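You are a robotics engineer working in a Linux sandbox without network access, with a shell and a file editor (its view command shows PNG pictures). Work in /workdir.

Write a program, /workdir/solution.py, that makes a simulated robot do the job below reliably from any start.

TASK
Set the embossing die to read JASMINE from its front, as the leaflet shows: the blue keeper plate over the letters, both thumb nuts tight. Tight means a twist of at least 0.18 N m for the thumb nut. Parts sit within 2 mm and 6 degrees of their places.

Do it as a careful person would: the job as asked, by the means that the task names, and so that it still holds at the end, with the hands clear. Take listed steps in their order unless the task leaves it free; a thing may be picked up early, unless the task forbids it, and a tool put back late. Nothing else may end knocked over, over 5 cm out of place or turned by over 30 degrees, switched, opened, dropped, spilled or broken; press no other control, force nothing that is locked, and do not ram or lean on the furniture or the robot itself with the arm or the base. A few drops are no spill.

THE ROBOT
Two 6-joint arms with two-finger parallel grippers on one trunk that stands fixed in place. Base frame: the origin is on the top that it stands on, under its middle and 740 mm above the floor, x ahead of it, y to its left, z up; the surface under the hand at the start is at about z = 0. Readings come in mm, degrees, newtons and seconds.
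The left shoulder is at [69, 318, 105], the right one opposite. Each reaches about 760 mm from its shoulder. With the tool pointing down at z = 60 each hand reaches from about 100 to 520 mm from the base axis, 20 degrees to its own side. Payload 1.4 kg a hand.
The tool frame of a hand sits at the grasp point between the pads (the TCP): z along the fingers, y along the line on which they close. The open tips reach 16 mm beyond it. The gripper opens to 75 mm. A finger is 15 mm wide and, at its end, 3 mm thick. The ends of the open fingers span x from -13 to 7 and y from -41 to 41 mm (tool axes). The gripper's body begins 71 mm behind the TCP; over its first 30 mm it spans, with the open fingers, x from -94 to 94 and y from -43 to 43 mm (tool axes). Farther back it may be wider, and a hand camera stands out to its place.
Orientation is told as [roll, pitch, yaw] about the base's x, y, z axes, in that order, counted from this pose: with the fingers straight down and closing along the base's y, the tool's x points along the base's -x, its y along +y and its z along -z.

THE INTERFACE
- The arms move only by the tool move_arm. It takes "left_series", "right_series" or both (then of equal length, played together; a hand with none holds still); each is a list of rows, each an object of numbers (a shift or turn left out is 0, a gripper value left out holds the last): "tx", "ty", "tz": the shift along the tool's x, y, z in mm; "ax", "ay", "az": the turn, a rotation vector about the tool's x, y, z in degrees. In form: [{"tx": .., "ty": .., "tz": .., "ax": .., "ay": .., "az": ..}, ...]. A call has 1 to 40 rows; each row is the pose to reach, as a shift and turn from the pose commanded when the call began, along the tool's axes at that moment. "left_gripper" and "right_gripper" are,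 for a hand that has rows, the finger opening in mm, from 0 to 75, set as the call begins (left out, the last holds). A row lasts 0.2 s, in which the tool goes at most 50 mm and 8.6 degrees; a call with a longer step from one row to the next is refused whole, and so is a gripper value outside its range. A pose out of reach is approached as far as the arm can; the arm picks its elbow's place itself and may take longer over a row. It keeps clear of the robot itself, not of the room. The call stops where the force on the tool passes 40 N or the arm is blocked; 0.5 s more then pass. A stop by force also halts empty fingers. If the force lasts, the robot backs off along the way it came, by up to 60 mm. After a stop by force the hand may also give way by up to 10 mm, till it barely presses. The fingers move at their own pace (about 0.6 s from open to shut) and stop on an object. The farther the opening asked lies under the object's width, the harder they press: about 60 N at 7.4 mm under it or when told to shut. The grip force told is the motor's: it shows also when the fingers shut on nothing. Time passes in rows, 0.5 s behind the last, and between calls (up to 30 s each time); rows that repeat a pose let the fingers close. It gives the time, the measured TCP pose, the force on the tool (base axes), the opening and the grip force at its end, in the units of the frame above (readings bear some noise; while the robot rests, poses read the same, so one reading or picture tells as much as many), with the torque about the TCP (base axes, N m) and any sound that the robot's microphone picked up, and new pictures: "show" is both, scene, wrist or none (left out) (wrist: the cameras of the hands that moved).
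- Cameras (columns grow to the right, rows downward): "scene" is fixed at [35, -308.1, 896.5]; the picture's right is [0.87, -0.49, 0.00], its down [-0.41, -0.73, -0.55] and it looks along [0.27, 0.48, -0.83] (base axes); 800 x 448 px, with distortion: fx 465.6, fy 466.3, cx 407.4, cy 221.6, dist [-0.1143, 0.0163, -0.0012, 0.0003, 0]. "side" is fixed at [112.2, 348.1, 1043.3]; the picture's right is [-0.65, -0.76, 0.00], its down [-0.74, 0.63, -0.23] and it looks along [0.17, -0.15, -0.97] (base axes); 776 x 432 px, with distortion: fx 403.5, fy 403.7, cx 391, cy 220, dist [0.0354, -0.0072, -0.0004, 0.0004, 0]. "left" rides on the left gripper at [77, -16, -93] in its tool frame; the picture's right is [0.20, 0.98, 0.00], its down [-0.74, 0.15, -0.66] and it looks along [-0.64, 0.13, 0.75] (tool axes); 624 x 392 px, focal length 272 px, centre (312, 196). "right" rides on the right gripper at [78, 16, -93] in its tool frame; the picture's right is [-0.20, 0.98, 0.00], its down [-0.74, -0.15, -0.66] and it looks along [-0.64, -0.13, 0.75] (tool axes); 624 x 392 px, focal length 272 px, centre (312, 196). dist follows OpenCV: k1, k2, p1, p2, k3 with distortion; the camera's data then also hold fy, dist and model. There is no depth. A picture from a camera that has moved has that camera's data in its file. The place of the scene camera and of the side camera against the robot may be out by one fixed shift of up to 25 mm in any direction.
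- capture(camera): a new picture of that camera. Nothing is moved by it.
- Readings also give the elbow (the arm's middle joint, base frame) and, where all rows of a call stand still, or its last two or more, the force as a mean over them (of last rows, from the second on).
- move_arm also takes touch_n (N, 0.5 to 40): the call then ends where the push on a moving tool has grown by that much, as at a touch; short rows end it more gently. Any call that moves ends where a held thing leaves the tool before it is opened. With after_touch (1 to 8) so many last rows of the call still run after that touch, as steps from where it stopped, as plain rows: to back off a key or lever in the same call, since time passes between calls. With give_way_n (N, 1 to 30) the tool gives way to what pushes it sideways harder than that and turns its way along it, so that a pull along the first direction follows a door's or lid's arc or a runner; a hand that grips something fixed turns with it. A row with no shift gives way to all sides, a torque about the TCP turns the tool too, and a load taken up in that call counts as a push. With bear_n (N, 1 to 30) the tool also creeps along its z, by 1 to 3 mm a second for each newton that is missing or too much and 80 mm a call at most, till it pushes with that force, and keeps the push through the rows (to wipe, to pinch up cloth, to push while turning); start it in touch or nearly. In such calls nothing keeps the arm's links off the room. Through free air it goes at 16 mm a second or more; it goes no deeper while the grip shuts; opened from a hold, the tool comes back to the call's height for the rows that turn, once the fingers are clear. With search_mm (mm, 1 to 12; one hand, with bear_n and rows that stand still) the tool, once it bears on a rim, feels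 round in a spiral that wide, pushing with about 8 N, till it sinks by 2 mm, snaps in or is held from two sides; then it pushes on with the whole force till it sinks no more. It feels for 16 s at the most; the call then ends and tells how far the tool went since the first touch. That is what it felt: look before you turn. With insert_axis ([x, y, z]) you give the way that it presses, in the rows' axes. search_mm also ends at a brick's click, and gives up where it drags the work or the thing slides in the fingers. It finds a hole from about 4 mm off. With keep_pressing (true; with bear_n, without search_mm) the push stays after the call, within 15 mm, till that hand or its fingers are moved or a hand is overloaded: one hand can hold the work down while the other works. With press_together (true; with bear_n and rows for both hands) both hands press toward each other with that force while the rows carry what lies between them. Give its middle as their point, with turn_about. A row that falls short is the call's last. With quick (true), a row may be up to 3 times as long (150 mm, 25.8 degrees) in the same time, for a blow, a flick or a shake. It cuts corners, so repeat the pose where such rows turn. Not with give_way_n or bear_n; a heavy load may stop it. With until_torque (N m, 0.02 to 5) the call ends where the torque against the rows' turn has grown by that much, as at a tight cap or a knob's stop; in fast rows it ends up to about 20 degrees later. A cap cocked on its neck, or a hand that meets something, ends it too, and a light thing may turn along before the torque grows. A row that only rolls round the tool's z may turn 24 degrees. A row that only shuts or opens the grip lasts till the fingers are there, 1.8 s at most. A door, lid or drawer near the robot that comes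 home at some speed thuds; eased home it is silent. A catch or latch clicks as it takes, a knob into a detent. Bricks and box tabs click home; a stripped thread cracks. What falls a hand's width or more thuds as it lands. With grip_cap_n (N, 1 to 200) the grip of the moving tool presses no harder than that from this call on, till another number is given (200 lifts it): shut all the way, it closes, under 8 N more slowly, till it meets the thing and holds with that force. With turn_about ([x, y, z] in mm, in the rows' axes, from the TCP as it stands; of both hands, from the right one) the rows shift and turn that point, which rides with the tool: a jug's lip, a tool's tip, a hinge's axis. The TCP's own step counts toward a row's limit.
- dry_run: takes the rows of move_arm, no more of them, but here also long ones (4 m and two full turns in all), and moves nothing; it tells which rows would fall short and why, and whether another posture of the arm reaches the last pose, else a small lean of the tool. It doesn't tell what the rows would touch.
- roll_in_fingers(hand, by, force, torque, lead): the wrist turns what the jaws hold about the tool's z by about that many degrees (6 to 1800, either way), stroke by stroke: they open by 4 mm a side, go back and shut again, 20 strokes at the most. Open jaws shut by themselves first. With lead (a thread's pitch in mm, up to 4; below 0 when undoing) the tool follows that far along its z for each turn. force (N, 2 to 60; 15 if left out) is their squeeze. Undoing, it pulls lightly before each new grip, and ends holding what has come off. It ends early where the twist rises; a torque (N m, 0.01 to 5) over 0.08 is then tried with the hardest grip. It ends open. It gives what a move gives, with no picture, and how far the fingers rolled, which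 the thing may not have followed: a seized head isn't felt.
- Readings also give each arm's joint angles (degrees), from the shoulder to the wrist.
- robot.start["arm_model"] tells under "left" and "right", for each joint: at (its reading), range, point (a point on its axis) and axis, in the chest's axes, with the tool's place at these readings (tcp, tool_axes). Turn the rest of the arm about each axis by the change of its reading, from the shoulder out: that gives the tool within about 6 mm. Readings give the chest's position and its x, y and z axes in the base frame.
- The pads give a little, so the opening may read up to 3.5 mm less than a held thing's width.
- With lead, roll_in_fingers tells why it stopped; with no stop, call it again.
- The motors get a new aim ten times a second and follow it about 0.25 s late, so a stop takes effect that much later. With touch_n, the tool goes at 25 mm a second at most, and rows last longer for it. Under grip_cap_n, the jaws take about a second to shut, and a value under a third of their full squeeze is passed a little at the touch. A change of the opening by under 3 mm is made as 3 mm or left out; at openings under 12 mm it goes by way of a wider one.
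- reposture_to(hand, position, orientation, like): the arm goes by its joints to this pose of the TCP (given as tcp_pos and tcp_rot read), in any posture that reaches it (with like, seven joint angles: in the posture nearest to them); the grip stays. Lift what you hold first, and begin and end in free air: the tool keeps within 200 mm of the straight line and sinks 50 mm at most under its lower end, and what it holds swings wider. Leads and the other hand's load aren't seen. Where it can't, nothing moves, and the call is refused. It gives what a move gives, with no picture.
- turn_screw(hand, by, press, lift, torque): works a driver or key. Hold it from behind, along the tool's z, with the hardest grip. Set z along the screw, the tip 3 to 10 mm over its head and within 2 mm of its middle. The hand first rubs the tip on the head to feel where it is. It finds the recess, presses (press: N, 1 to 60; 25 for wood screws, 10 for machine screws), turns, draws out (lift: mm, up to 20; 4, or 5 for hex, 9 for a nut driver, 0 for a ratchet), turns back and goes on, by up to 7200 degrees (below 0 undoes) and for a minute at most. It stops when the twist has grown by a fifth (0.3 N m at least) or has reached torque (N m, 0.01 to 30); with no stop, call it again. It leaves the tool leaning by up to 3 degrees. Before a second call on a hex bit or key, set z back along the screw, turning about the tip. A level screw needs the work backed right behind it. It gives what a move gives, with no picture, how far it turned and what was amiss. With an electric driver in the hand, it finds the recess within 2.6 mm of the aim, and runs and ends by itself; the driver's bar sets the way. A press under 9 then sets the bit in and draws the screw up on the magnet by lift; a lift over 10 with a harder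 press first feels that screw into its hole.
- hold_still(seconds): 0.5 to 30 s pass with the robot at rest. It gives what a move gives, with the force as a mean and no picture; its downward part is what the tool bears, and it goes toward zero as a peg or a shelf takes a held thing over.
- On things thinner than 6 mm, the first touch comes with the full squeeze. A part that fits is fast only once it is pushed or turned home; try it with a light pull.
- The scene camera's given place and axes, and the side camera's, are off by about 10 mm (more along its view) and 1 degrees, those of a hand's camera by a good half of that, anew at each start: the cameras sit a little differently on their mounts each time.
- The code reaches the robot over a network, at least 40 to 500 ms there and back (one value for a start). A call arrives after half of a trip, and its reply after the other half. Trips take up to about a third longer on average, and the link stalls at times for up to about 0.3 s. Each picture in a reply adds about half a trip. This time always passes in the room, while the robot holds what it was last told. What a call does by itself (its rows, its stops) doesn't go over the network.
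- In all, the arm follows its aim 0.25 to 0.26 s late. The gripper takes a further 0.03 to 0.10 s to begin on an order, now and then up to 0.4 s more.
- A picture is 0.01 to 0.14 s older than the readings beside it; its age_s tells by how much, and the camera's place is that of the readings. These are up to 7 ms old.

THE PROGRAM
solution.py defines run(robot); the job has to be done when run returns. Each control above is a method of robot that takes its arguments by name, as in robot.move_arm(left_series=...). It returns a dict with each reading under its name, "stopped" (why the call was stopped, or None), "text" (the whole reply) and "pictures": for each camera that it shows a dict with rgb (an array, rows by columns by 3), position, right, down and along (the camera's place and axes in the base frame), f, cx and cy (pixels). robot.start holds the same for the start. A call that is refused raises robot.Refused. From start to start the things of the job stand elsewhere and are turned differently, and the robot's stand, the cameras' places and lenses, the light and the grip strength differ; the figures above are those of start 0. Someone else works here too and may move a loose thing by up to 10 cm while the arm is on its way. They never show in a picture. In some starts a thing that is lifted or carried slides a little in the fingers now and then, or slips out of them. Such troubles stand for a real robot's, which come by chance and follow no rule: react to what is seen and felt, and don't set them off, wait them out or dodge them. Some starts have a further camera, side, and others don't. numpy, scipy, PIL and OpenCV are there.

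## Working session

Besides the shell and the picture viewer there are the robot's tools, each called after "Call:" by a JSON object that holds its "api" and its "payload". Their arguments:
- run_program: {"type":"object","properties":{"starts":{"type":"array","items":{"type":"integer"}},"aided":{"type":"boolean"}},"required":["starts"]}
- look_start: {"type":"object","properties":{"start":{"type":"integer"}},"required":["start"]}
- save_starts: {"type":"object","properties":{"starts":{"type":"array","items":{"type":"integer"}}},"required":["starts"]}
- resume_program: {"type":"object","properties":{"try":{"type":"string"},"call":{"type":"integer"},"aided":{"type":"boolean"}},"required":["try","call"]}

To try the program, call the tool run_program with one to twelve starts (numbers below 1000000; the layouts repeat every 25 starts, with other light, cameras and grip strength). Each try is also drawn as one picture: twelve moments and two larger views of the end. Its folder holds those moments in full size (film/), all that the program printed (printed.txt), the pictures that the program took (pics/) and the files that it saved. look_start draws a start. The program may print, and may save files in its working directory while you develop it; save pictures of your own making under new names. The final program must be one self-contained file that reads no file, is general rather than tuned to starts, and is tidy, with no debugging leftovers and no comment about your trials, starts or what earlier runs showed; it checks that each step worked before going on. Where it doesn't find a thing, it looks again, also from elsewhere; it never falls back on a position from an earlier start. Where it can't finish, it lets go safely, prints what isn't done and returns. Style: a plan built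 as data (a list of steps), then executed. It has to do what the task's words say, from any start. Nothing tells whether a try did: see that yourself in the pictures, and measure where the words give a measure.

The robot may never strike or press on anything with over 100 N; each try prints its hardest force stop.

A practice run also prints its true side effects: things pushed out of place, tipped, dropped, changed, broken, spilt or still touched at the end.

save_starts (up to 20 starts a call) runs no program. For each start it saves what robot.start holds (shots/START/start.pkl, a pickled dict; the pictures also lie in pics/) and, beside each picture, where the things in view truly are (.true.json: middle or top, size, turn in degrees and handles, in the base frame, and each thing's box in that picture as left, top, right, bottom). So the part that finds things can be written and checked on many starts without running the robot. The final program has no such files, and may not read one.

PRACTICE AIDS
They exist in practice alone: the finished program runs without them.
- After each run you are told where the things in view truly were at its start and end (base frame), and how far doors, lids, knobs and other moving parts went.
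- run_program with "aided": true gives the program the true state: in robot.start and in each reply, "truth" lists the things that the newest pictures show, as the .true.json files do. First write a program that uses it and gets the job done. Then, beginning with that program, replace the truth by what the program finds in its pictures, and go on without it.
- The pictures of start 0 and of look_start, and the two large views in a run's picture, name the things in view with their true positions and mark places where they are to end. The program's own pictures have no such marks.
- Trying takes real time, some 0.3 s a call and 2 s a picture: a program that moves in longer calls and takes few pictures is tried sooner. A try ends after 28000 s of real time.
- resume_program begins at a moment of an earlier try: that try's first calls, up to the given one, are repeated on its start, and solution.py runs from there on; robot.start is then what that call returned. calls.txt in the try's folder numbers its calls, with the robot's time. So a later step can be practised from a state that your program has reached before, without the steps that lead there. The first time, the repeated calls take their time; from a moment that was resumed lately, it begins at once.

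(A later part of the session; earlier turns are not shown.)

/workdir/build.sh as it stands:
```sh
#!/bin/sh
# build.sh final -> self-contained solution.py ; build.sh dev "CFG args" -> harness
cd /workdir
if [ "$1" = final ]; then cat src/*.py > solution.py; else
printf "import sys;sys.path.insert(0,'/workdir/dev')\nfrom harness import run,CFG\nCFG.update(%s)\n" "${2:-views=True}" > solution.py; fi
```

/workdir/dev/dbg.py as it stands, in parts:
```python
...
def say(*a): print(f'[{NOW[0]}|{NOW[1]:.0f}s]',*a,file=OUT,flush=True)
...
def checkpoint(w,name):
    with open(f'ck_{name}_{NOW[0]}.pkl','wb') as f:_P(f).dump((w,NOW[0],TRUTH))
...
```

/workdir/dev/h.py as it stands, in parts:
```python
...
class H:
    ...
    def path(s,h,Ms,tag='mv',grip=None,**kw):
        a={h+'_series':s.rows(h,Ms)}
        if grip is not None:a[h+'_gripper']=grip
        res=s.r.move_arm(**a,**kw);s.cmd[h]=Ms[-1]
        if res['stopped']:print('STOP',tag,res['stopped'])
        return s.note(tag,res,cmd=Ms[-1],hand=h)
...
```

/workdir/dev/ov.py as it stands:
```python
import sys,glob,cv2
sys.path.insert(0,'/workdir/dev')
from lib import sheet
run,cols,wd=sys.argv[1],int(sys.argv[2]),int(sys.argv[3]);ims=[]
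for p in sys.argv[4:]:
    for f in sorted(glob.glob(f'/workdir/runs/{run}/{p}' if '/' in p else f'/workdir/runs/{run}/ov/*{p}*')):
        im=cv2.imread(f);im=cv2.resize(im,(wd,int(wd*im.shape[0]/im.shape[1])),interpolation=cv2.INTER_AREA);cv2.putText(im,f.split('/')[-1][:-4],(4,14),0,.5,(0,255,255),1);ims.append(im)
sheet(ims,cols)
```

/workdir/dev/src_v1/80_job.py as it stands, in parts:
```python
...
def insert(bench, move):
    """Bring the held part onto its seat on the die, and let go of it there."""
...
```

Call:
{"api": "run_program", "payload": {"starts": [100,101,102,103,104,105]}}

```text
start 100: the program ran to its end; ended at 1181 s after 402 calls; force stops 0; side effects: none; picture: runs/051_start100/film.png
truly, at the start (base frame, mm): letter j block middle [351.0, 364.0, 19.0], turned -72.0 degrees; letter a block middle [336.0, 410.0, 19.0], turned -72.0 degrees; letter s block middle [404.0, 382.0, 19.0], turned -72.0 degrees; letter m block middle [359.0, 519.0, 19.0], turned -72.0 degrees; letter i block middle [389.0, 427.0, 19.0], turned -72.0 degrees; letter n block middle [291.0, 547.0, 19.0], turned -72.0 degrees; letter e block middle [306.0, 501.0, 19.0], turned -72.0 degrees; keeper plate middle [468.0, -146.0, 18.0], turned -100.0 degrees; thumb nut middle [362.0, -86.0, 9.0], turned 113.0 degrees; thumb nut middle [191.0, -146.0, 9.0], turned 150.0 degrees; letter t block middle [344.0, 564.0, 19.0], turned -72.0 degrees; plate rest middle [468.0, -146.0, 7.0], turned -100.0 degrees; letter o block middle [321.0, 456.0, 19.0], turned -72.0 degrees; letter tray middle [348.0, 464.0, 7.0], turned -72.0 degrees; letter l block middle [374.0, 473.0, 19.0], turned -72.0 degrees
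truly, at the end (base frame, mm): letter j block middle [310.0, 190.0, 29.0], turned -91.0 degrees; letter a block middle [310.0, 170.0, 29.0], turned -90.0 degrees; letter s block middle [310.0, 150.0, 29.0], turned -90.0 degrees; letter m block middle [310.0, 130.0, 29.0], turned -90.0 degrees; letter i block middle [310.0, 110.0, 29.0], turned -90.0 degrees; letter n block middle [310.0, 90.0, 29.0], turned -90.0 degrees; letter e block middle [310.0, 70.0, 29.0], turned -90.0 degrees; keeper plate middle [310.0, 130.0, 28.0], turned -90.0 degrees; thumb nut middle [310.0, 24.0, 41.0], turned 101.0 degrees; thumb nut middle [310.0, 236.0, 41.0], turned 174.0 degrees; letter o block middle [321.0, 456.0, 19.0], turned -72.0 degrees; letter tray middle [348.0, 464.0, 7.0], turned -72.0 degrees; letter t block middle [344.0, 564.0, 19.0], turned -72.0 degrees; letter l block middle [374.0, 473.0, 19.0], turned -72.0 degrees
done: find the die and its front
done: find the letters, the plate and the nuts
done: fetch the far parts
done: set the letter J
done: set the letter A
done: set the letter S
done: set the letter M
done: set the letter I
done: set the letter N
done: set the letter E
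done: check the word
done: lay the keeper plate
done: fasten nut 1
done: fasten nut 2
done: clear the hands

start 101: the program ran to its end; ended at 1676 s after 572 calls; force stops 0; side effects: none; picture: runs/051_start101/film.png
truly, at the start (base frame, mm): letter j block middle [282.0, 100.0, 19.0], turned 0.0 degrees; letter a block middle [234.0, 100.0, 19.0], turned 0.0 degrees; letter s block middle [281.0, 156.0, 19.0], turned 0.0 degrees; letter m block middle [137.0, 155.0, 19.0], turned 0.0 degrees; letter i block middle [233.0, 156.0, 19.0], turned 0.0 degrees; letter n block middle [90.0, 99.0, 19.0], turned 0.0 degrees; letter e block middle [138.0, 99.0, 19.0], turned 0.0 degrees; keeper plate middle [712.0, 175.0, 18.0], turned -7.0 degrees; thumb nut middle [643.0, 58.0, 9.0], turned 109.0 degrees; thumb nut middle [765.0, -102.0, 9.0], turned 8.0 degrees; leaflet middle [470.0, 371.0, 133.0], turned 2.0 degrees; letter l block middle [185.0, 155.0, 19.0], turned 0.0 degrees; letter tray middle [186.0, 127.0, 7.0], turned 0.0 degrees; letter o block middle [186.0, 99.0, 19.0], turned 0.0 degrees; letter t block middle [89.0, 155.0, 19.0], turned 0.0 degrees; plate rest middle [712.0, 175.0, 7.0], turned -7.0 degrees
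truly, at the end (base frame, mm): letter j block middle [410.0, 10.0, 29.0], turned 0.0 degrees; letter a block middle [430.0, 10.0, 29.0], turned 0.0 degrees; letter s block middle [450.0, 10.0, 29.0], turned 0.0 degrees; letter m block middle [470.0, 10.0, 29.0], turned 0.0 degrees; letter i block middle [490.0, 10.0, 29.0], turned 0.0 degrees; letter n block middle [510.0, 10.0, 29.0], turned 0.0 degrees; letter e block middle [530.0, 10.0, 29.0], turned 0.0 degrees; keeper plate middle [470.0, 10.0, 28.0], turned 0.0 degrees; thumb nut middle [576.0, 10.0, 41.0], turned 88.0 degrees; thumb nut middle [364.0, 10.0, 41.0], turned 58.0 degrees; letter t block middle [89.0, 155.0, 19.0], turned 0.0 degrees; letter l block middle [185.0, 155.0, 19.0], turned 0.0 degrees; leaflet middle [470.0, 371.0, 133.0], turned 2.0 degrees
done: find the die and its front
done: find the letters, the plate and the nuts
done: fetch the far parts
done: set the letter J
done: set the letter A
done: set the letter S
done: set the letter M
done: set the letter I
done: set the letter N
done: set the letter E
done: check the word
done: lay the keeper plate
done: fasten nut 1
done: fasten nut 2
done: clear the hands

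start 102: the program ran to its end; ended at 1737 s after 587 calls; force stops 0; side effects: none; picture: runs/051_start102/film.png
truly, at the start (base frame, mm): letter j block middle [362.0, 113.0, 19.0], turned 11.0 degrees; letter a block middle [315.0, 104.0, 19.0], turned 11.0 degrees; letter s block middle [352.0, 168.0, 19.0], turned 11.0 degrees; letter m block middle [210.0, 141.0, 19.0], turned 11.0 degrees; letter i block middle [304.0, 159.0, 19.0], turned 11.0 degrees; letter n block middle [173.0, 77.0, 19.0], turned 11.0 degrees; letter e block middle [221.0, 86.0, 19.0], turned 11.0 degrees; keeper plate middle [753.0, 138.0, 18.0], turned 24.0 degrees; thumb nut middle [548.0, -90.0, 9.0], turned 172.0 degrees; thumb nut middle [792.0, -51.0, 9.0], turned 21.0 degrees; leaflet middle [422.0, 366.0, 133.0], turned -3.0 degrees; letter l block middle [257.0, 150.0, 19.0], turned 11.0 degrees; letter tray middle [263.0, 122.0, 7.0], turned 11.0 degrees; letter o block middle [268.0, 95.0, 19.0], turned 11.0 degrees; letter t block middle [163.0, 132.0, 19.0], turned 11.0 degrees; plate rest middle [753.0, 138.0, 7.0], turned 24.0 degrees
truly, at the end (base frame, mm): letter j block middle [410.0, 10.0, 29.0], turned 0.0 degrees; letter a block middle [430.0, 10.0, 29.0], turned -1.0 degrees; letter s block middle [450.0, 10.0, 29.0], turned 0.0 degrees; letter m block middle [470.0, 10.0, 29.0], turned -1.0 degrees; letter i block middle [490.0, 10.0, 29.0], turned 0.0 degrees; letter n block middle [510.0, 10.0, 29.0], turned 0.0 degrees; letter e block middle [530.0, 10.0, 29.0], turned 0.0 degrees; keeper plate middle [469.0, 10.0, 28.0], turned 0.0 degrees; thumb nut middle [576.0, 10.0, 41.0], turned 148.0 degrees; thumb nut middle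 [364.0, 10.0, 41.0], turned 60.0 degrees; leaflet middle [422.0, 366.0, 133.0], turned -3.0 degrees; letter t block middle [163.0, 132.0, 19.0], turned 11.0 degrees; letter l block middle [257.0, 150.0, 19.0], turned 11.0 degrees
done: find the die and its front
done: find the letters, the plate and the nuts
done: fetch the far parts
done: set the letter J
done: set the letter A
done: set the letter S
done: set the letter M
done: set the letter I
done: set the letter N
done: set the letter E
done: check the word
done: lay the keeper plate
done: fasten nut 1
done: fasten nut 2
done: clear the hands

start 103: the program ran to its end; ended at 1874 s after 696 calls; force stops 0; side effects: none; picture: runs/051_start103/film.png
truly, at the start (base frame, mm): letter j block middle [368.0, 95.0, 19.0], turned 25.0 degrees; letter a block middle [325.0, 75.0, 19.0], turned 25.0 degrees; letter s block middle [345.0, 146.0, 19.0], turned 25.0 degrees; letter m block middle [214.0, 85.0, 19.0], turned 25.0 degrees; letter i block middle [301.0, 126.0, 19.0], turned 25.0 degrees; letter n block middle [194.0, 14.0, 19.0], turned 25.0 degrees; letter e block middle [238.0, 34.0, 19.0], turned 25.0 degrees; keeper plate middle [748.0, 125.0, 18.0], turned 31.0 degrees; thumb nut middle [592.0, 88.0, 9.0], turned 104.0 degrees; thumb nut middle [774.0, -104.0, 9.0], turned 26.0 degrees; leaflet middle [555.0, 333.0, 133.0], turned -1.0 degrees; letter l block middle [258.0, 105.0, 19.0], turned 25.0 degrees; letter tray middle [270.0, 80.0, 7.0], turned 25.0 degrees; letter o block middle [281.0, 54.0, 19.0], turned 25.0 degrees; letter t block middle [171.0, 65.0, 19.0], turned 25.0 degrees; plate rest middle [748.0, 125.0, 7.0], turned 31.0 degrees
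truly, at the end (base frame, mm): letter j block middle [460.0, -40.0, 29.0], turned 0.0 degrees; letter a block middle [480.0, -40.0, 29.0], turned 0.0 degrees; letter s block middle [500.0, -40.0, 29.0], turned 1.0 degrees; letter m block middle [520.0, -40.0, 29.0], turned 0.0 degrees; letter i block middle [540.0, -40.0, 29.0], turned 1.0 degrees; letter n block middle [560.0, -40.0, 29.0], turned 1.0 degrees; letter e block middle [580.0, -40.0, 29.0], turned 1.0 degrees; keeper plate middle [521.0, -40.0, 28.0], turned 0.0 degrees; thumb nut middle [414.0, -40.0, 41.0], turned 54.0 degrees; thumb nut middle [626.0, -40.0, 41.0], turned 62.0 degrees; leaflet middle [555.0, 333.0, 133.0], turned -1.0 degrees; letter l block middle [260.0, 106.0, 19.0], turned 26.0 degrees
done: find the die and its front
done: find the letters, the plate and the nuts
trouble with 'fetch the far parts': the right arm falls short
done: fetch the far parts
done: set the letter J
done: set the letter A
done: set the letter S
trouble with 'set the letter M': the right arm was stopped: stopped in row 6 (right hand): the held thing left the tool; the commanded pose is now the measured one
done: set the letter M
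done: set the letter I
done: set the letter N
done: set the letter E
done: check the word
trouble with 'lay the keeper plate': the right arm was stopped: stopped in row 10 (right hand): the held thing left the tool; the commanded pose is now the measured one
done: lay the keeper plate
done: fasten nut 1
done: fasten nut 2
done: clear the hands

start 104: the program ran to its end; ended at 1113 s after 448 calls; force stops 0; side effects: none; picture: runs/051_start104/film.png
truly, at the start (base frame, mm): letter j block middle [497.0, 380.0, 19.0], turned -159.0 degrees; letter a block middle [542.0, 397.0, 19.0], turned -159.0 degrees; letter s block middle [517.0, 327.0, 19.0], turned -159.0 degrees; letter m block middle [651.0, 379.0, 19.0], turned -159.0 degrees; letter i block middle [562.0, 345.0, 19.0], turned -159.0 degrees; letter n block middle [676.0, 448.0, 19.0], turned -159.0 degrees; letter e block middle [631.0, 431.0, 19.0], turned -159.0 degrees; keeper plate middle [291.0, -15.0, 18.0], turned -149.0 degrees; thumb nut middle [111.0, 95.0, 9.0], turned -152.0 degrees; thumb nut middle [127.0, -46.0, 9.0], turned -120.0 degrees; leaflet middle [497.0, -101.0, 133.0], turned -130.0 degrees; plate rest middle [291.0, -15.0, 7.0], turned -149.0 degrees
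truly, at the end (base frame, mm): letter j block middle [497.0, 380.0, 19.0], turned -159.0 degrees; letter a block middle [543.0, 398.0, 19.0], turned -162.0 degrees; letter s block middle [517.0, 327.0, 19.0], turned -159.0 degrees; letter m block middle [651.0, 379.0, 19.0], turned -159.0 degrees; letter i block middle [562.0, 345.0, 19.0], turned -159.0 degrees; letter n block middle [676.0, 448.0, 19.0], turned -159.0 degrees; letter e block middle [304.0, 149.0, 29.0], turned -135.0 degrees; keeper plate middle [291.0, -15.0, 18.0], turned -149.0 degrees; thumb nut middle [111.0, 95.0, 9.0], turned -152.0 degrees; thumb nut middle [127.0, -46.0, 9.0], turned -120.0 degrees; letter o block middle [586.0, 414.0, 19.0], turned -159.0 degrees; inner lid middle [-410.0, -509.0, 8.0], turned -135.0 degrees; letter tray middle [596.0, 388.0, 7.0], turned -159.0 degrees; letter l block middle [606.0, 362.0, 19.0], turned -159.0 degrees
done: find the die and its front
done: find the letters, the plate and the nuts
done: fetch the far parts
done: set the letter E
trouble with 'set the letter N': the letter N is nowhere to be seen
trouble with 'set the letter N': the letter N is nowhere to be seen
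trouble with 'set the letter N': the letter N is nowhere to be seen
trouble with 'set the letter N': the letter N is out of reach
trouble with 'set the letter N': the letter N is nowhere to be seen
trouble with 'set the letter N': the letter N is nowhere to be seen
done: clear the hands
NOT DONE: set the letter N; set the letter I; set the letter M; set the letter S; set the letter A; set the letter J; check the word; lay the keeper plate; fasten nut 1; fasten nut 2

start 105: the program ran to its end; ended at 1946 s after 689 calls; force stops 0; side effects: none; picture: runs/051_start105/film.png
truly, at the start (base frame, mm): letter j block middle [357.0, 135.0, 19.0], turned -7.0 degrees; letter a block middle [309.0, 141.0, 19.0], turned -7.0 degrees; letter s block middle [364.0, 190.0, 19.0], turned -7.0 degrees; letter m block middle [221.0, 208.0, 19.0], turned -7.0 degrees; letter i block middle [316.0, 196.0, 19.0], turned -7.0 degrees; letter n block middle [166.0, 159.0, 19.0], turned -7.0 degrees; letter e block middle [214.0, 153.0, 19.0], turned -7.0 degrees; keeper plate middle [672.0, 189.0, 18.0], turned -5.0 degrees; thumb nut middle [494.0, -73.0, 9.0], turned -44.0 degrees; thumb nut middle [743.0, 112.0, 9.0], turned 81.0 degrees; leaflet middle [485.0, 380.0, 133.0], turned 1.0 degrees; letter l block middle [269.0, 202.0, 19.0], turned -7.0 degrees; letter tray middle [265.0, 175.0, 7.0], turned -7.0 degrees; letter o block middle [262.0, 147.0, 19.0], turned -7.0 degrees; letter t block middle [173.0, 214.0, 19.0], turned -7.0 degrees; plate rest middle [672.0, 189.0, 7.0], turned -5.0 degrees
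truly, at the end (base frame, mm): letter j block middle [410.0, 10.0, 29.0], turned 0.0 degrees; letter a block middle [430.0, 10.0, 29.0], turned -1.0 degrees; letter s block middle [450.0, 10.0, 29.0], turned 0.0 degrees; letter m block middle [470.0, 10.0, 29.0], turned 0.0 degrees; letter i block middle [490.0, 10.0, 29.0], turned 0.0 degrees; letter n block middle [510.0, 10.0, 29.0], turned 0.0 degrees; letter e block middle [530.0, 10.0, 29.0], turned 0.0 degrees; keeper plate middle [469.0, 10.0, 28.0], turned 0.0 degrees; thumb nut middle [576.0, 10.0, 41.0], turned -54.0 degrees; thumb nut middle [364.0, 10.0, 41.0], turned 74.0 degrees; letter t block middle [173.0, 214.0, 19.0], turned -7.0 degrees; letter l block middle [269.0, 202.0, 19.0], turned -7.0 degrees; leaflet middle [485.0, 380.0, 133.0], turned 1.0 degrees; letter tray middle [265.0, 175.0, 7.0], turned -7.0 degrees; letter o block middle [262.0, 147.0, 19.0], turned -7.0 degrees
done: find the die and its front
done: find the letters, the plate and the nuts
done: fetch the far parts
done: set the letter J
done: set the letter A
done: set the letter S
done: set the letter M
done: set the letter I
done: set the letter N
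done: set the letter E
done: check the word
done: lay the keeper plate
done: fasten nut 1
trouble with 'fasten nut 2': the nut cannot be picked up
done: fasten nut 2
done: clear the hands
```

```bash
cd /workdir; ls runs/051_start104/pics | grep png | head -60 | tr '\n' ' '; sed -n '84,125p' runs/051_start104/calls.txt | cut -c1-150
```

```text
000_left.png 000_right.png 000_scene.png 000_side.png 006_scene.png 007_side.png 011_left.png 013_left.png 014_left.png 017_left.png 020_left.png 023_left.png 026_left.png 029_left.png 031_left.png 039_right.png 043_right.png 046_right.png 063_right.png 065_right.png 068_right.png 071_right.png 073_right.png 079_left.png 083_left.png 087_left.png 090_left.png 093_left.png 095_left.png 099_left.png 103_left.png 109_left.png 115_left.png 120_left.png 125_left.png 127_left.png 137_left.png 140_left.png 148_left.png 152_left.png 155_left.png 159_left.png 161_left.png 164_left.png 166_left.png 168_left.png 172_left.png 174_left.png 176_left.png 179_left.png 182_left.png 184_left.png 186_left.png 189_left.png 191_left.png 194_left.png 196_left.png 198_left.png 199_left.png 202_left.png 84 206.3 s move_arm
85 208.2 s move_arm
86 211.2 s move_arm
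87 214.3 s move_arm
88 216.2 s move_arm
89 217.1 s move_arm
90 218.6 s move_arm
91 221.5 s move_arm
92 227.3 s move_arm
93 228.2 s move_arm
94 230.1 s move_arm
95 233.2 s move_arm
96 236.3 s move_arm
97 237.2 s move_arm
98 240.8 s move_arm
99 241.6 s move_arm
100 244.6 s move_arm
101 248.7 s move_arm
102 252.8 s move_arm
103 254.3 s move_arm
104 255.5 s move_arm
105 258.6 s move_arm
106 261.7 s move_arm
107 262.6 s move_arm
108 266.1 s move_arm
109 269.2 s move_arm
110 270.1 s move_arm
111 273.1 s move_arm
112 275.6 s move_arm
113 276.9 s move_arm
114 279.0 s move_arm
115 282.5 s move_arm
116 284.4 s move_arm
117 285.3 s move_arm
118 292.5 s move_arm
119 294.4 s move_arm
120 295.2 s move_arm
121 303.7 s move_arm
122 305.6 s move_arm
123 306.5 s move_arm
124 312.2 s move_arm
125 314.0 s move_arm
```

View /workdir/runs/051_start104/film.png

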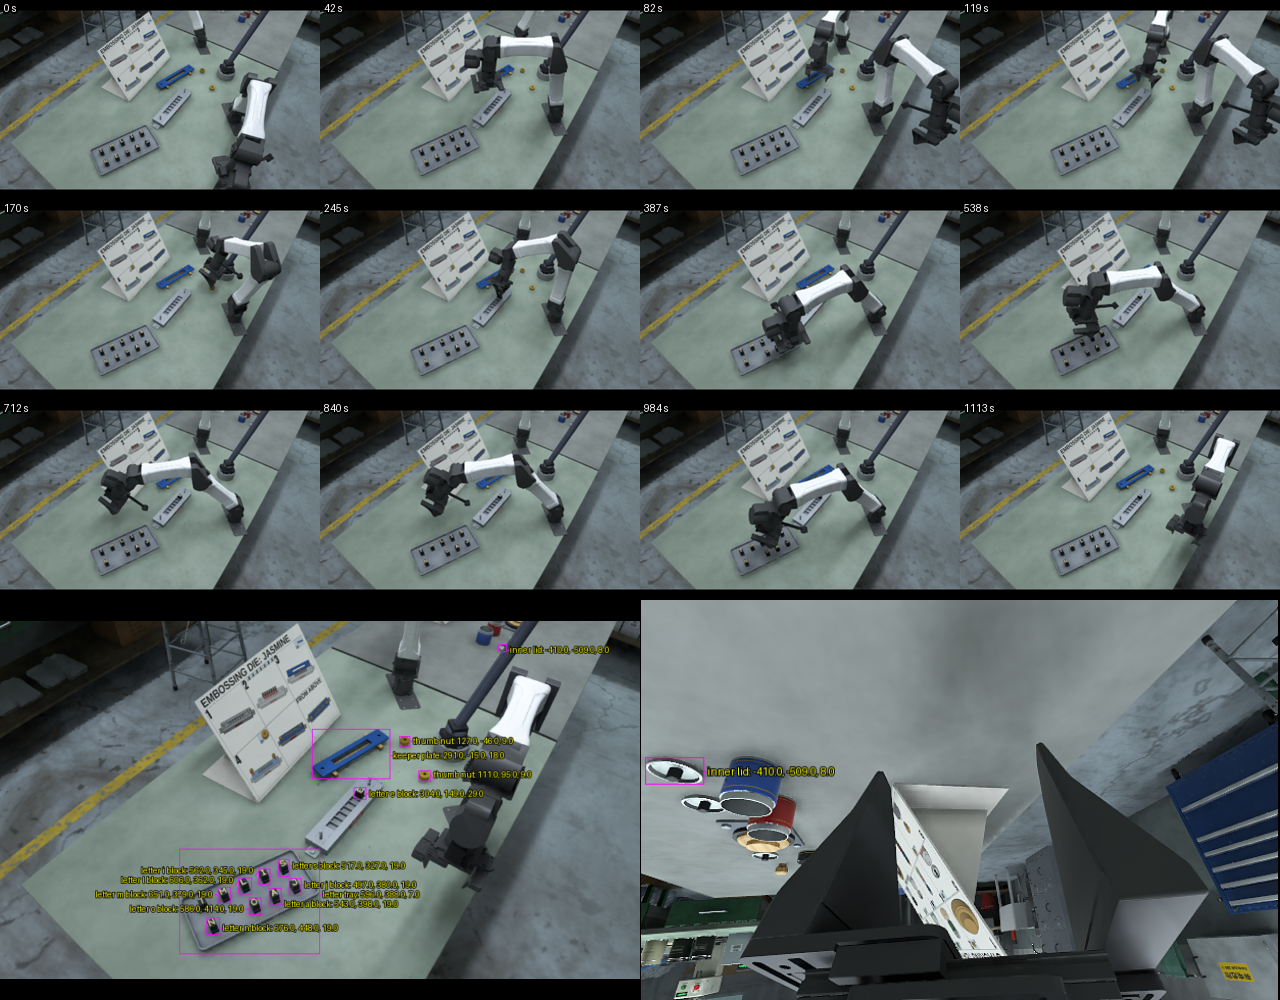

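```bash
cd /workdir; rm -f dev/m.png; python3 - <<'E'
import cv2,numpy as np
ns=['079','083','087','090','093','095','127','137','140']
im=[]
for n in ns:
    a=cv2.imread(f'runs/051_start104/pics/{n}_left.png');a=cv2.resize(a,(468,294),interpolation=cv2.INTER_AREA);cv2.putText(a,n,(4,16),0,.6,(0,255,255),2);im.append(a)
cv2.imwrite('dev/m.png',np.vstack([np.hstack(im[i:i+3]) for i in (0,3,6)]))
E
./build.sh dev "views=True,stop='letter I'"; cat >> solution.py <<'E'
import harness,lib
_p=lib.perform
def _once(b,step):
    if 'letter N' in step[0]:
        harness.checkpoint((b,step[0]),'setN');harness.say('=====',step[0])
        try:step[1](b,*step[2:])
        except lib.Trouble as e:harness.say('trouble',e)
        raise harness.Stop
    return _p(b,step)
lib.perform=_once
E
```

```text
(no output)
```

View /workdir/dev/m.png

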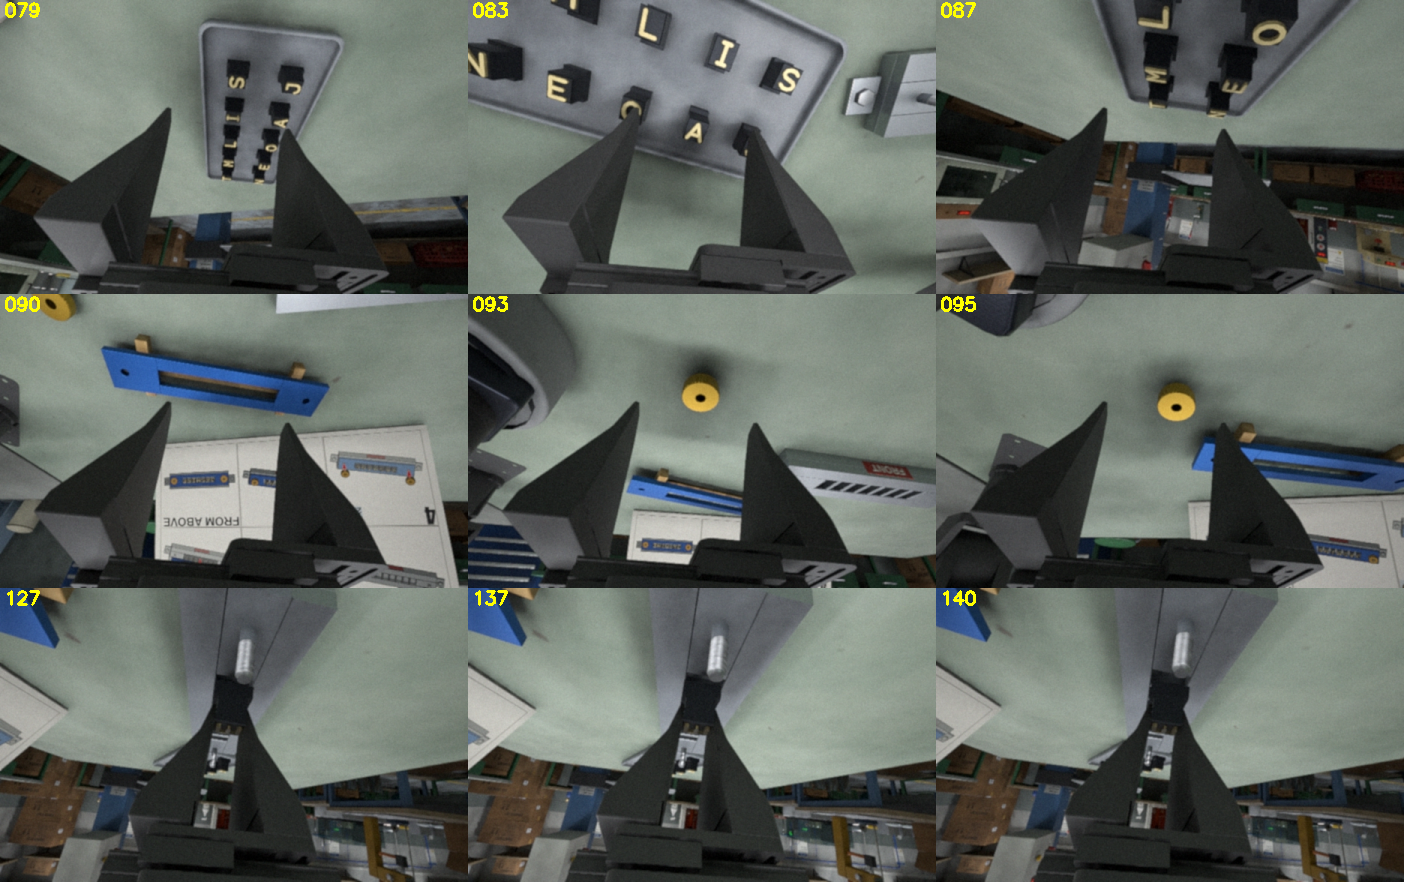

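Call:
{"api": "run_program", "payload": {"starts": [104], "aided": true}}

```text
start 104: the program ran to its end; ended at 671 s after 282 calls; force stops 0; side effects: none; picture: runs/052_start104/film.png
truly, at the start (base frame, mm): letter j block middle [497.0, 380.0, 19.0], turned -159.0 degrees; letter a block middle [542.0, 397.0, 19.0], turned -159.0 degrees; letter s block middle [517.0, 327.0, 19.0], turned -159.0 degrees; letter m block middle [651.0, 379.0, 19.0], turned -159.0 degrees; letter i block middle [562.0, 345.0, 19.0], turned -159.0 degrees; letter n block middle [676.0, 448.0, 19.0], turned -159.0 degrees; letter e block middle [631.0, 431.0, 19.0], turned -159.0 degrees; keeper plate middle [291.0, -15.0, 18.0], turned -149.0 degrees; thumb nut middle [111.0, 95.0, 9.0], turned -152.0 degrees; thumb nut middle [127.0, -46.0, 9.0], turned -120.0 degrees; leaflet middle [497.0, -101.0, 133.0], turned -130.0 degrees; plate rest middle [291.0, -15.0, 7.0], turned -149.0 degrees
truly, at the end (base frame, mm): letter j block middle [497.0, 380.0, 19.0], turned -159.0 degrees; letter a block middle [540.0, 396.0, 19.0], turned -159.0 degrees; letter s block middle [517.0, 327.0, 19.0], turned -159.0 degrees; letter m block middle [651.0, 379.0, 19.0], turned -159.0 degrees; letter i block middle [562.0, 345.0, 19.0], turned -159.0 degrees; letter n block middle [318.0, 162.0, 29.0], turned -135.0 degrees; letter e block middle [304.0, 148.0, 29.0], turned -135.0 degrees; keeper plate middle [291.0, -15.0, 18.0], turned -149.0 degrees; thumb nut middle [111.0, 95.0, 9.0], turned -152.0 degrees; thumb nut middle [127.0, -46.0, 9.0], turned -120.0 degrees; plate rest middle [291.0, -15.0, 7.0], turned -149.0 degrees; leaflet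 middle [497.0, -101.0, 133.0], turned -130.0 degrees; letter l block middle [606.0, 362.0, 19.0], turned -159.0 degrees; letter tray middle [596.0, 388.0, 7.0], turned -159.0 degrees; letter o block middle [586.0, 414.0, 19.0], turned -159.0 degrees; inner lid middle [-410.0, -509.0, 8.0], turned -135.0 degrees
```

```bash
cd /workdir; python3 dev/sumry.py 052; grep -vE '^\[[0-9|]+s\] (play|sink|rub|die|held|mount|leaflet)' runs/052_start104/out.txt | sed -n '10,90p' | cut -c1-210
```

```text
052_start104 671s  |0 front |55 nuts |72 parts |72 E l30 l30 l30+ |142 N l48>a? l42>?? l42> l42> l8~~-~~-~~-~~-~~-+
[46|105s] spot r die 70 [0.41 0.21 0.73 0.2  0.42 0.28] 0.85 575 [341. 193.  24.] 46 
[49|113s] spot r die 70 [-0.07  0.37  0.4   0.04  0.15  0.04] 0.82 542 [342. 193.  24.] 46 
[51|119s] spot r die 28 [ 0.12 -0.58 -0.36  0.11  0.2  -0.5 ] 0.79 404 [341. 194.  24.] 45 
[53|123s] spot r die 28 [ 0.76  0.8  -0.46  0.19  0.14  0.2 ] 0.72 444 [342. 194.  24.] 46 
[55|127s] spot r die 28 [-0.08 -0.18  0.36  0.09  0.19 -0.07] 0.77 423 [342. 194.  24.] 46 
[55|127s] front 1 {1: np.float32(0.38306013), -1: 0}
[55|127s] done: find the die and its front
[55|127s] ===== find the letters, the plate and the nuts
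[60|145s] spot l tray 150 [-25.  15.   0.   0.   0.   0.] None [595. 400.   0.] 20 ([596.0, 388.0, 7.0], -159.0, 0)
[66|161s] tray [('J', 698, 410, 17, 0), ('A', 531, 406, -157, 0), ('S', 508, 334, -157, 0), ('M', 652, 393, -160, 0), ('I', 553, 352, -157, 0), ('N', 679, 469, -157, 0), ('E', 622, 441, -160, 0), ('T', 665, 454
[68|168s] spot l plate 150 [-21.27  -6.71   2.62  -0.45   0.03  -0.43] 0.73 338 [289. -17.  14.] 32 ([291.0, -15.0, 18.0], -149.0, 0)
[70|173s] spot l nut 150 [ 6.67 -7.79  3.27 -0.44 -0.15  0.02] 0.88 68 [107.  90.   0.] 0 [([111.0, 95.0, 9.0], -152.0, 0), ([127.0, -46.0, 9.0], -120.0, 0)]
[72|176s] spot l nut 150 [ 5.93 -6.37  6.51 -0.52 -0.01 -0.02] 0.92 71 [123. -51.   0.] 0 [([111.0, 95.0, 9.0], -152.0, 0), ([127.0, -46.0, 9.0], -120.0, 0)]
[72|176s] done: find the letters, the plate and the nuts
[72|176s] ===== fetch the far parts
[72|176s] done: fetch the far parts
[72|176s] ===== set the letter E
[72|176s] move letter E left cost 3.2 tilt 30 final
[75|189s] spot l letter E 20 [ 7.36  2.28 -0.02  1.11  0.28  1.27] 0.83 89 [630. 443.   4.] -159 ([631.0, 431.0, 19.0], -159.0, 0)
[79|197s] again [-1.07 -0.23 -1.66 -0.08 -0.06  0.31] 0.31 35
[84|208s] again [-0.55  0.06 -0.03 -0.13 -0.07  0.13] 0.46 50
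[89|219s] again [-0.41 -0.04 -0.33 -0.15 -0.01  0.06] 0.25 26
[95|229s] spot l letter E 150 [-6.06 -2.51 -2.11  0.51  0.46 -1.12] 0.72 70 [624. 441.   4.] -160 ([631.0, 431.0, 19.0], -159.0, 0)
[95|229s] move letter E left cost 3.3 tilt 30 final
[98|234s] spot l letter E 20 [4.66 3.69 0.18 0.92 0.43 1.59] 0.84 89 [628. 445.   4.] -158 ([631.0, 431.0, 19.0], -159.0, 0)
[104|248s] again [-1.15 -1.16 -1.88 -0.   -0.1   0.11] 0.35 38
[109|259s] again [-0.8  -0.68 -0.16  0.03 -0.13 -0.16] 0.36 38
[114|270s] again [-1.19 -0.1  -0.54  0.05 -0.14  0.01] 0.39 40
[120|280s] spot l letter E 150 [-4.77 -1.77 -0.76  0.19  0.38 -4.46] 0.64 61 [623. 443.   4.] -163 ([630.0, 432.0, 19.0], -159.0, 0)
[120|280s] move letter E left cost 3.3 tilt 30 final
[123|286s] spot l letter E 20 [5.25 2.11 0.29 1.07 0.57 5.05] 0.84 82 [629. 445.   4.] -158 ([630.0, 432.0, 19.0], -159.0, 0)
[129|300s] again [-1.68  0.15 -1.99 -0.07 -0.11  0.25] 0.24 26
[137|320s] aimed [-0.69  0.28 15.42  0.23 -0.17  0.19] 30 -134 letter E ([302.0, 148.0, 45.0], -136.0, 1)
[140|328s] work_in True [ 0.64  0.38 -0.72  0.05 -0.01 -0.07]
[142|331s] done: set the letter E
[142|331s] ===== set the letter N
[142|331s] move letter N left cost 4.9 tilt 48 spot [450. 500.   0.] -150 rim False
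[145|340s] spot l letter N 20 [-4.09 -7.02  0.91  0.79 -0.18 -1.27] 0.95 62 [675. 462.   4.] -158 ([676.0, 448.0, 19.0], -159.0, 0)
[151|354s] again NONE 0.37 17
[154|360s] spot l tray 150 [-2.5 -2.5  0.   0.   0.   0. ] None [592. 398.   0.] 20 ([596.0, 388.0, 7.0], -159.0, 0)
[159|376s] tray [('J', 490, 387, -160, 0), ('A', 533, 403, -157, 0), ('S', 510, 335, -157, 0), ('M', 644, 386, -157, 0), ('I', 555, 352, -160, 0), ('N', 664, 459, -157, 0), ('E', 300, 150, -134, 0), ('T', 687, 
[159|376s] move letter N left cost 4.3 tilt 42 spot [450. 500.   0.] -150 rim False
[162|382s] spot l letter N 20 NONE None [664. 459.   4.] -157 ([676.0, 448.0, 19.0], -159.0, 0)
[165|387s] spot l letter N 20 NONE None [664. 459.   4.] -157 ([676.0, 448.0, 19.0], -159.0, 0)
[168|392s] spot l tray 150 [-2.5  0.   0.   0.   0.   0. ] None [590. 398.   0.] 20 ([596.0, 388.0, 7.0], -159.0, 0)
[173|407s] tray [('J', 490, 386, -157, 0), ('A', 534, 403, -157, 0), ('S', 510, 335, -157, 0), ('M', 643, 386, -157, 0), ('I', 555, 352, -160, 0), ('N', 667, 456, -160, 0), ('E', 300, 150, -134, 0), ('T', 688, 
[173|407s] move letter N left cost 4.3 tilt 42 spot [450. 500.   0.] -150 rim False
[176|413s] spot l letter N 20 [ 3.84  4.97  0.12 -0.15  0.41  0.97] 0.82 87 [671. 461.   4.] -159 ([676.0, 448.0, 19.0], -159.0, 0)
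[182|428s] again [-0.41 -0.9  -1.08  0.27  0.13  0.2 ] 0.39 34
[188|442s] spot l tray 150 [ 0.  -2.5  0.   0.   0.   0. ] None [590. 395.   0.] 20 ([596.0, 388.0, 7.0], -159.0, 0)
[193|458s] tray [('J', 490, 387, -160, 0), ('A', 534, 402, -157, 0), ('S', 510, 335, -157, 0), ('M', 643, 386, -157, 0), ('I', 555, 352, -160, 0), ('N', 668, 456, -160, 0), ('E', 300, 150, -134, 0), ('T', 688, 
[193|458s] move letter N left cost 4.3 tilt 42 spot [450. 500.   0.] -150 rim False
[196|464s] spot l letter N 20 [3.32 5.53 0.23 0.16 0.43 1.27] 0.81 86 [671. 461.   4.] -159 ([676.0, 448.0, 19.0], -159.0, 0)
[202|478s] again [-1.74 -2.12 -3.08  0.29 -0.02  0.31] 0.33 40
[207|489s] again [0.73 0.21 1.99 0.06 0.17 0.6 ] 0.59 71
[212|500s] again [-0.87 -0.97 -1.82  0.25  0.01  0.21] 0.39 47
[218|514s] set down letter N lean 0 [450. 500.   0.]
[220|518s] spot l letter N 150 [-8.86  0.73 -2.03  0.75  0.87 -0.26] 0.78 105 [441. 501.   0.] -150 ([452.0, 491.0, 15.0], -151.0, 0)
[220|518s] move letter N left cost 1.7 tilt 8 final
[222|520s] spot l letter N 20 [-0.37  0.16 -1.41  0.57  0.42 -0.86] 0.71 90 [441. 501.   0.] -151 ([452.0, 491.0, 15.0], -151.0, 0)
[224|524s] again [ 1.03 -1.09  0.15  0.17  0.16  0.08] 0.49 62
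[232|542s] aimed [-0.98 -0.34 16.42  8.71 -8.31 -0.01] 4 -134 letter N ([317.0, 162.0, 46.0], -135.0, 1)
[235|553s] work_in False [ 0.51 -0.67  8.78  0.45 -0.18 -0.24]
[240|563s] aimed [ 0.08 -0.04 15.09  0.11 -0.23  0.16] 4 -134 letter N ([317.0, 162.0, 44.0], -135.0, 11)
[243|574s] work_in False [ 1.32  0.35  8.47  0.57  0.12 -0.09]
[251|592s] aimed [ 1.79  1.28 14.53  0.93 -0.76  0.16] 5 -134 letter N ([317.0, 161.0, 44.0], -135.0, 11)
[254|603s] work_in False [ 2.32  2.48  8.63  1.03 -0.35  0.03]
[262|620s] aimed [ 1.01  1.39 12.65  0.69 -0.51  0.39] 5 -134 letter N ([318.0, 161.0, 43.0], -135.0, 12)
[265|631s] work_in False [ 1.02  1.21  7.64  0.72 -0.02  0.03]
[270|641s] aimed [ 0.84  0.77 14.84  0.3  -0.02 -0.09] 5 -134 letter N ([316.0, 162.0, 44.0], -136.0, 12)
[273|652s] work_in False [ 2.98  1.1   8.41  0.53 -0.21  0.04]
[278|662s] aimed [ 1.11 -0.02 15.09 -5.82  5.39 -0.04] 3 -134 letter N ([319.0, 162.0, 44.0], -136.0, 13)
[280|667s] work_in True [-0.22 -0.6   0.24  0.06 -0.51 -0.02]
[282|671s] real 606.5323748588562 cpu 61.615641143
```

```bash
cd /workdir; awk -F'[][|]' '$2>=72 && $2<=135 || $2>=176 && $2<=240' runs/052_start104/out.txt | grep -E 'play|held|STOP' | cut -c1-220; python3 - <<'E'
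import sys;sys.path.insert(0,'dev')
E
cat dev/t42.py | head -20; rm -f dev/m.png; python3 dev/ov.py 052_start104 3 468 0079_again 0084_again 0089_again 0129_again 0151_again 0182_again 0202_again 0227_held 0228_held 0229_held 0230_held 0231_held 0232_held
```

```text
[90|220s] play 2 0 None w 23.0 57.0 [-0.02 -0.02  0.  ] [-5.3 -1.8  1.1] 
[115|272s] play 2 0 None w 23.0 56.7 [ 0.03 -0.06  0.01] [-0.9 -0.3 -0.4] 
[130|301s] play 2 0 None w 17.2 56.7 [ 0.04 -0.03  0.01] [-5.7 -0.3 -1. ] 
[133|311s] held [ 1.44  0.19 -8.77  0.03  0.03  0.  ] 0.5/39 0.4/31 0.2/19 0.3/24 0.3/24 0.4/28 0.3/23 ([297.0, 145.0, 69.0], -137.0, 1)
[213|502s] play 2 0 None w 17.2 56.9 [ 0.04 -0.06 -0.01] [2.1 0.1 0.1] 
[225|525s] play 2 0 None w 17.2 56.9 [-0.08  0.04  0.02] [0.5 0.5 2.1] 
[228|533s] held [ 0.02  0.09 -0.08  0.02  0.06 -0.  ] 0.2/11 0.6/33 0.3/24 0.3/27 0.6/33 0.5/31 0.6/33 ([320.0, 162.0, 60.0], -135.0, 1)
[232|542s] held [ -4.9   -0.02  -1.67  -0.01 -11.9    0.01] 0.4/21 0.3/18 0.2/18 0.2/19 0.5/30 0.6/32 0.3/14 ([317.0, 162.0, 46.0], -135.0, 1)
[240|563s] held [ 0.6   0.01  0.46  0.01 -0.38 -0.  ] 0.2/12 0.6/32 0.3/19 0.3/21 0.7/37 0.4/22 0.7/39 ([317.0, 162.0, 44.0], -135.0, 11)
# print calls of a run: python3 t42.py RUN lo hi side
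from lib import *
run,lo,hi,side=sys.argv[1],int(sys.argv[2]),int(sys.argv[3]),sys.argv[4]
LOG,STATE=pickle.load(open(f'/workdir/runs/{run}/log.pkl','rb'))
for n,name,kw,res in LOG:
    if lo<=n<=hi and side+'_tcp_pos' in res:
        ex=' | '.join(l for l in res['text'].split('\n') if l and not l.startswith(('left_','right_','chest','t:')))[:int(sys.argv[5]) if len(sys.argv)>5 else 200]
        print(n,round(res['t']),name[:4],{k[-7:]:v for k,v in kw.items() if k not in('position','orientation','like')},np.round(res[side+'_tcp_pos']),np.delete(np.round(res[side+'_joint angles']),2),res[side+'_gripper_width'],ex)
```

View /workdir/dev/m.png

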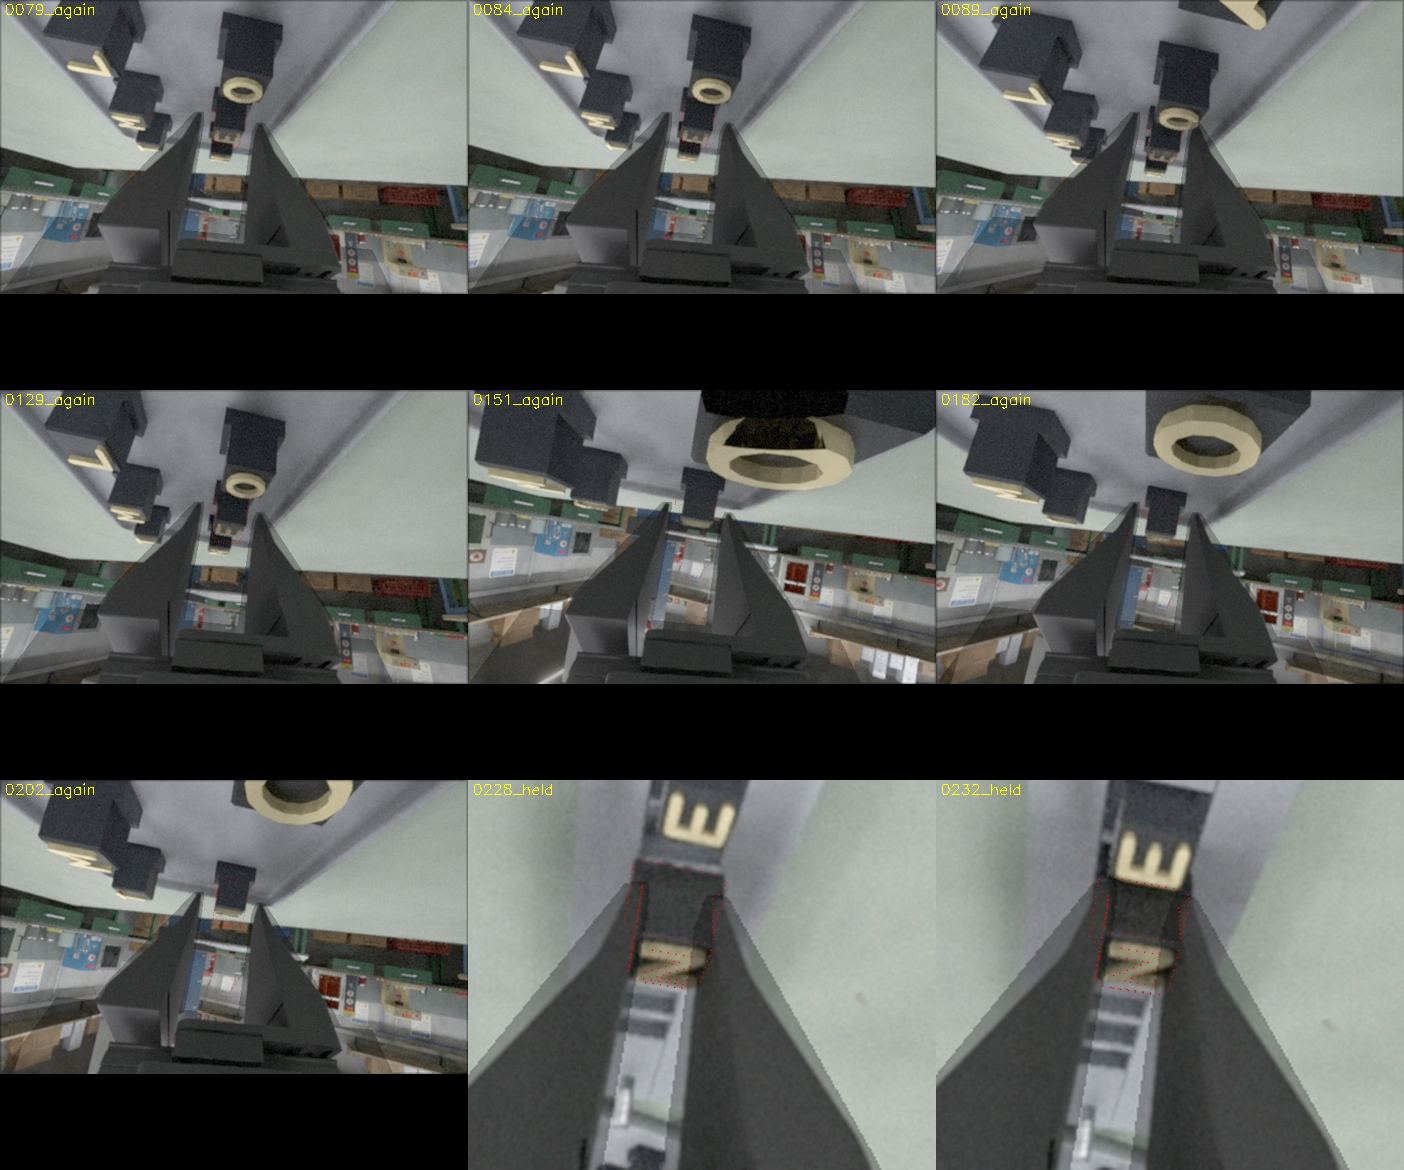

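```bash
cd /workdir/dev; python3 t42.py 052_start104 74 91 left 60 | cut -c1-170; cat t62.py | head -20; cd ..; rm -f dev/m.png; python3 - <<'E'
import cv2,numpy as np
ns=['148','152','155','159','161','164','166','168','172','174','176','179']
im=[]
for n in ns:
    a=cv2.imread(f'runs/051_start104/pics/{n}_left.png');a=cv2.resize(a,(468,294),interpolation=cv2.INTER_AREA);cv2.putText(a,n,(4,16),0,.6,(0,255,255),2);im.append(a[:230])
cv2.imwrite('dev/m.png',np.vstack([np.hstack(im[i:i+3]) for i in (0,3,6,9)]))
E
```

```text
74 188 move {} [628. 435.  82.] [-13.  62.  24.  62.  93.   7.] 36.7 left joints allow a turn about the tool's z of: [120.0, -110
75 189 move {'show': 'wrist'} [628. 435.  82.] [-13.  62.  24.  62.  93.   7.] 36.7 left joints allow a turn about the tool's z of: [120.0, -110
76 191 move {'gripper': 37.0} [637. 433.  74.] [-12.  56.  37.  51.  95.   8.] 36.7 left joints allow a turn about the tool's z of: [130.0, -110
77 194 move {} [636. 434.  42.] [-12.  60.  36.  51.  96.   8.] 36.7 left joints allow a turn about the tool's z of: [130.0, -110
78 196 move {} [636. 434.  41.] [-12.  60.  36.  51.  96.   8.] 36.7 left joints allow a turn about the tool's z of: [130.0, -110
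79 197 move {'show': 'wrist'} [636. 434.  41.] [-12.  60.  36.  51.  96.   8.] 36.7 left joints allow a turn about the tool's z of: [130.0, -110
80 199 move {} [634. 432.  36.] [-12.  60.  39.  50.  95.   9.] 36.7 left joints allow a turn about the tool's z of: [130.0, -110
81 202 move {} [635. 433.  37.] [-12.  60.  38.  50.  96.   8.] 36.7 left joints allow a turn about the tool's z of: [130.0, -110
82 205 move {} [634. 433.  42.] [-12.  59.  39.  50.  96.   8.] 36.7 left joints allow a turn about the tool's z of: [130.0, -110
83 207 move {} [634. 433.  42.] [-12.  59.  39.  50.  96.   8.] 36.7 left joints allow a turn about the tool's z of: [130.0, -110
84 208 move {'show': 'wrist'} [634. 433.  42.] [-12.  59.  39.  50.  96.   8.] 36.7 left joints allow a turn about the tool's z of: [130.0, -110
85 210 move {} [631. 432.  30.] [-12.  59.  41.  49.  95.   9.] 36.7 left joints allow a turn about the tool's z of: [130.0, -110
86 213 move {} [637. 434.  48.] [-12.  59.  37.  50.  96.   9.] 36.7 left joints allow a turn about the tool's z of: [130.0, -110
87 216 move {} [632. 431.  31.] [-12.  59.  40.  49.  96.   9.] 36.7 left joints allow a turn about the tool's z of: [130.0, -110
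88 218 move {} [632. 432.  30.] [-12.  59.  40.  49.  96.   9.] 36.7 left joints allow a turn about the tool's z of: [130.0, -110
89 219 move {'show': 'wrist'} [632. 432.  30.] [-12.  59.  40.  49.  96.   9.] 36.7 left joints allow a turn about the tool's z of: [130.0, -110
90 220 move {'gripper': 0.0} [631. 432.  31.] [-12.  59.  40.  49.  96.   9.] 23.0 left joints allow a turn about the tool's z of: [130.0, -110
91 221 move {'gripper': 37.0} [633. 432.  32.] [-12.  60.  40.  49.  96.   9.] 37.1 left joints allow a turn about the tool's z of: [130.0, -110
from lib import *
np.set_printoptions(precision=1,suppress=True,linewidth=200)
run,side=sys.argv[1:3]
LOG,STATE=pickle.load(open(f'/workdir/runs/{run}/log.pkl','rb'))
L={n:(name,kw,res) for n,name,kw,res in LOG}
for r in sys.argv[3:]:
    lo,hi=map(int,r.split('-'));print()
    for n,s,cmd,rd,anch,_,F,Tq,w in STATE:
        if lo<=n<=hi and s==side:
            print(n,L[n][0][:4],'look' if 'show' in L[n][1] else '    ',rd[:3,3],solve_joints(side,rd),'cmd-rd',solve_joints(side,cmd)-solve_joints(side,rd),'F',F,w)
```

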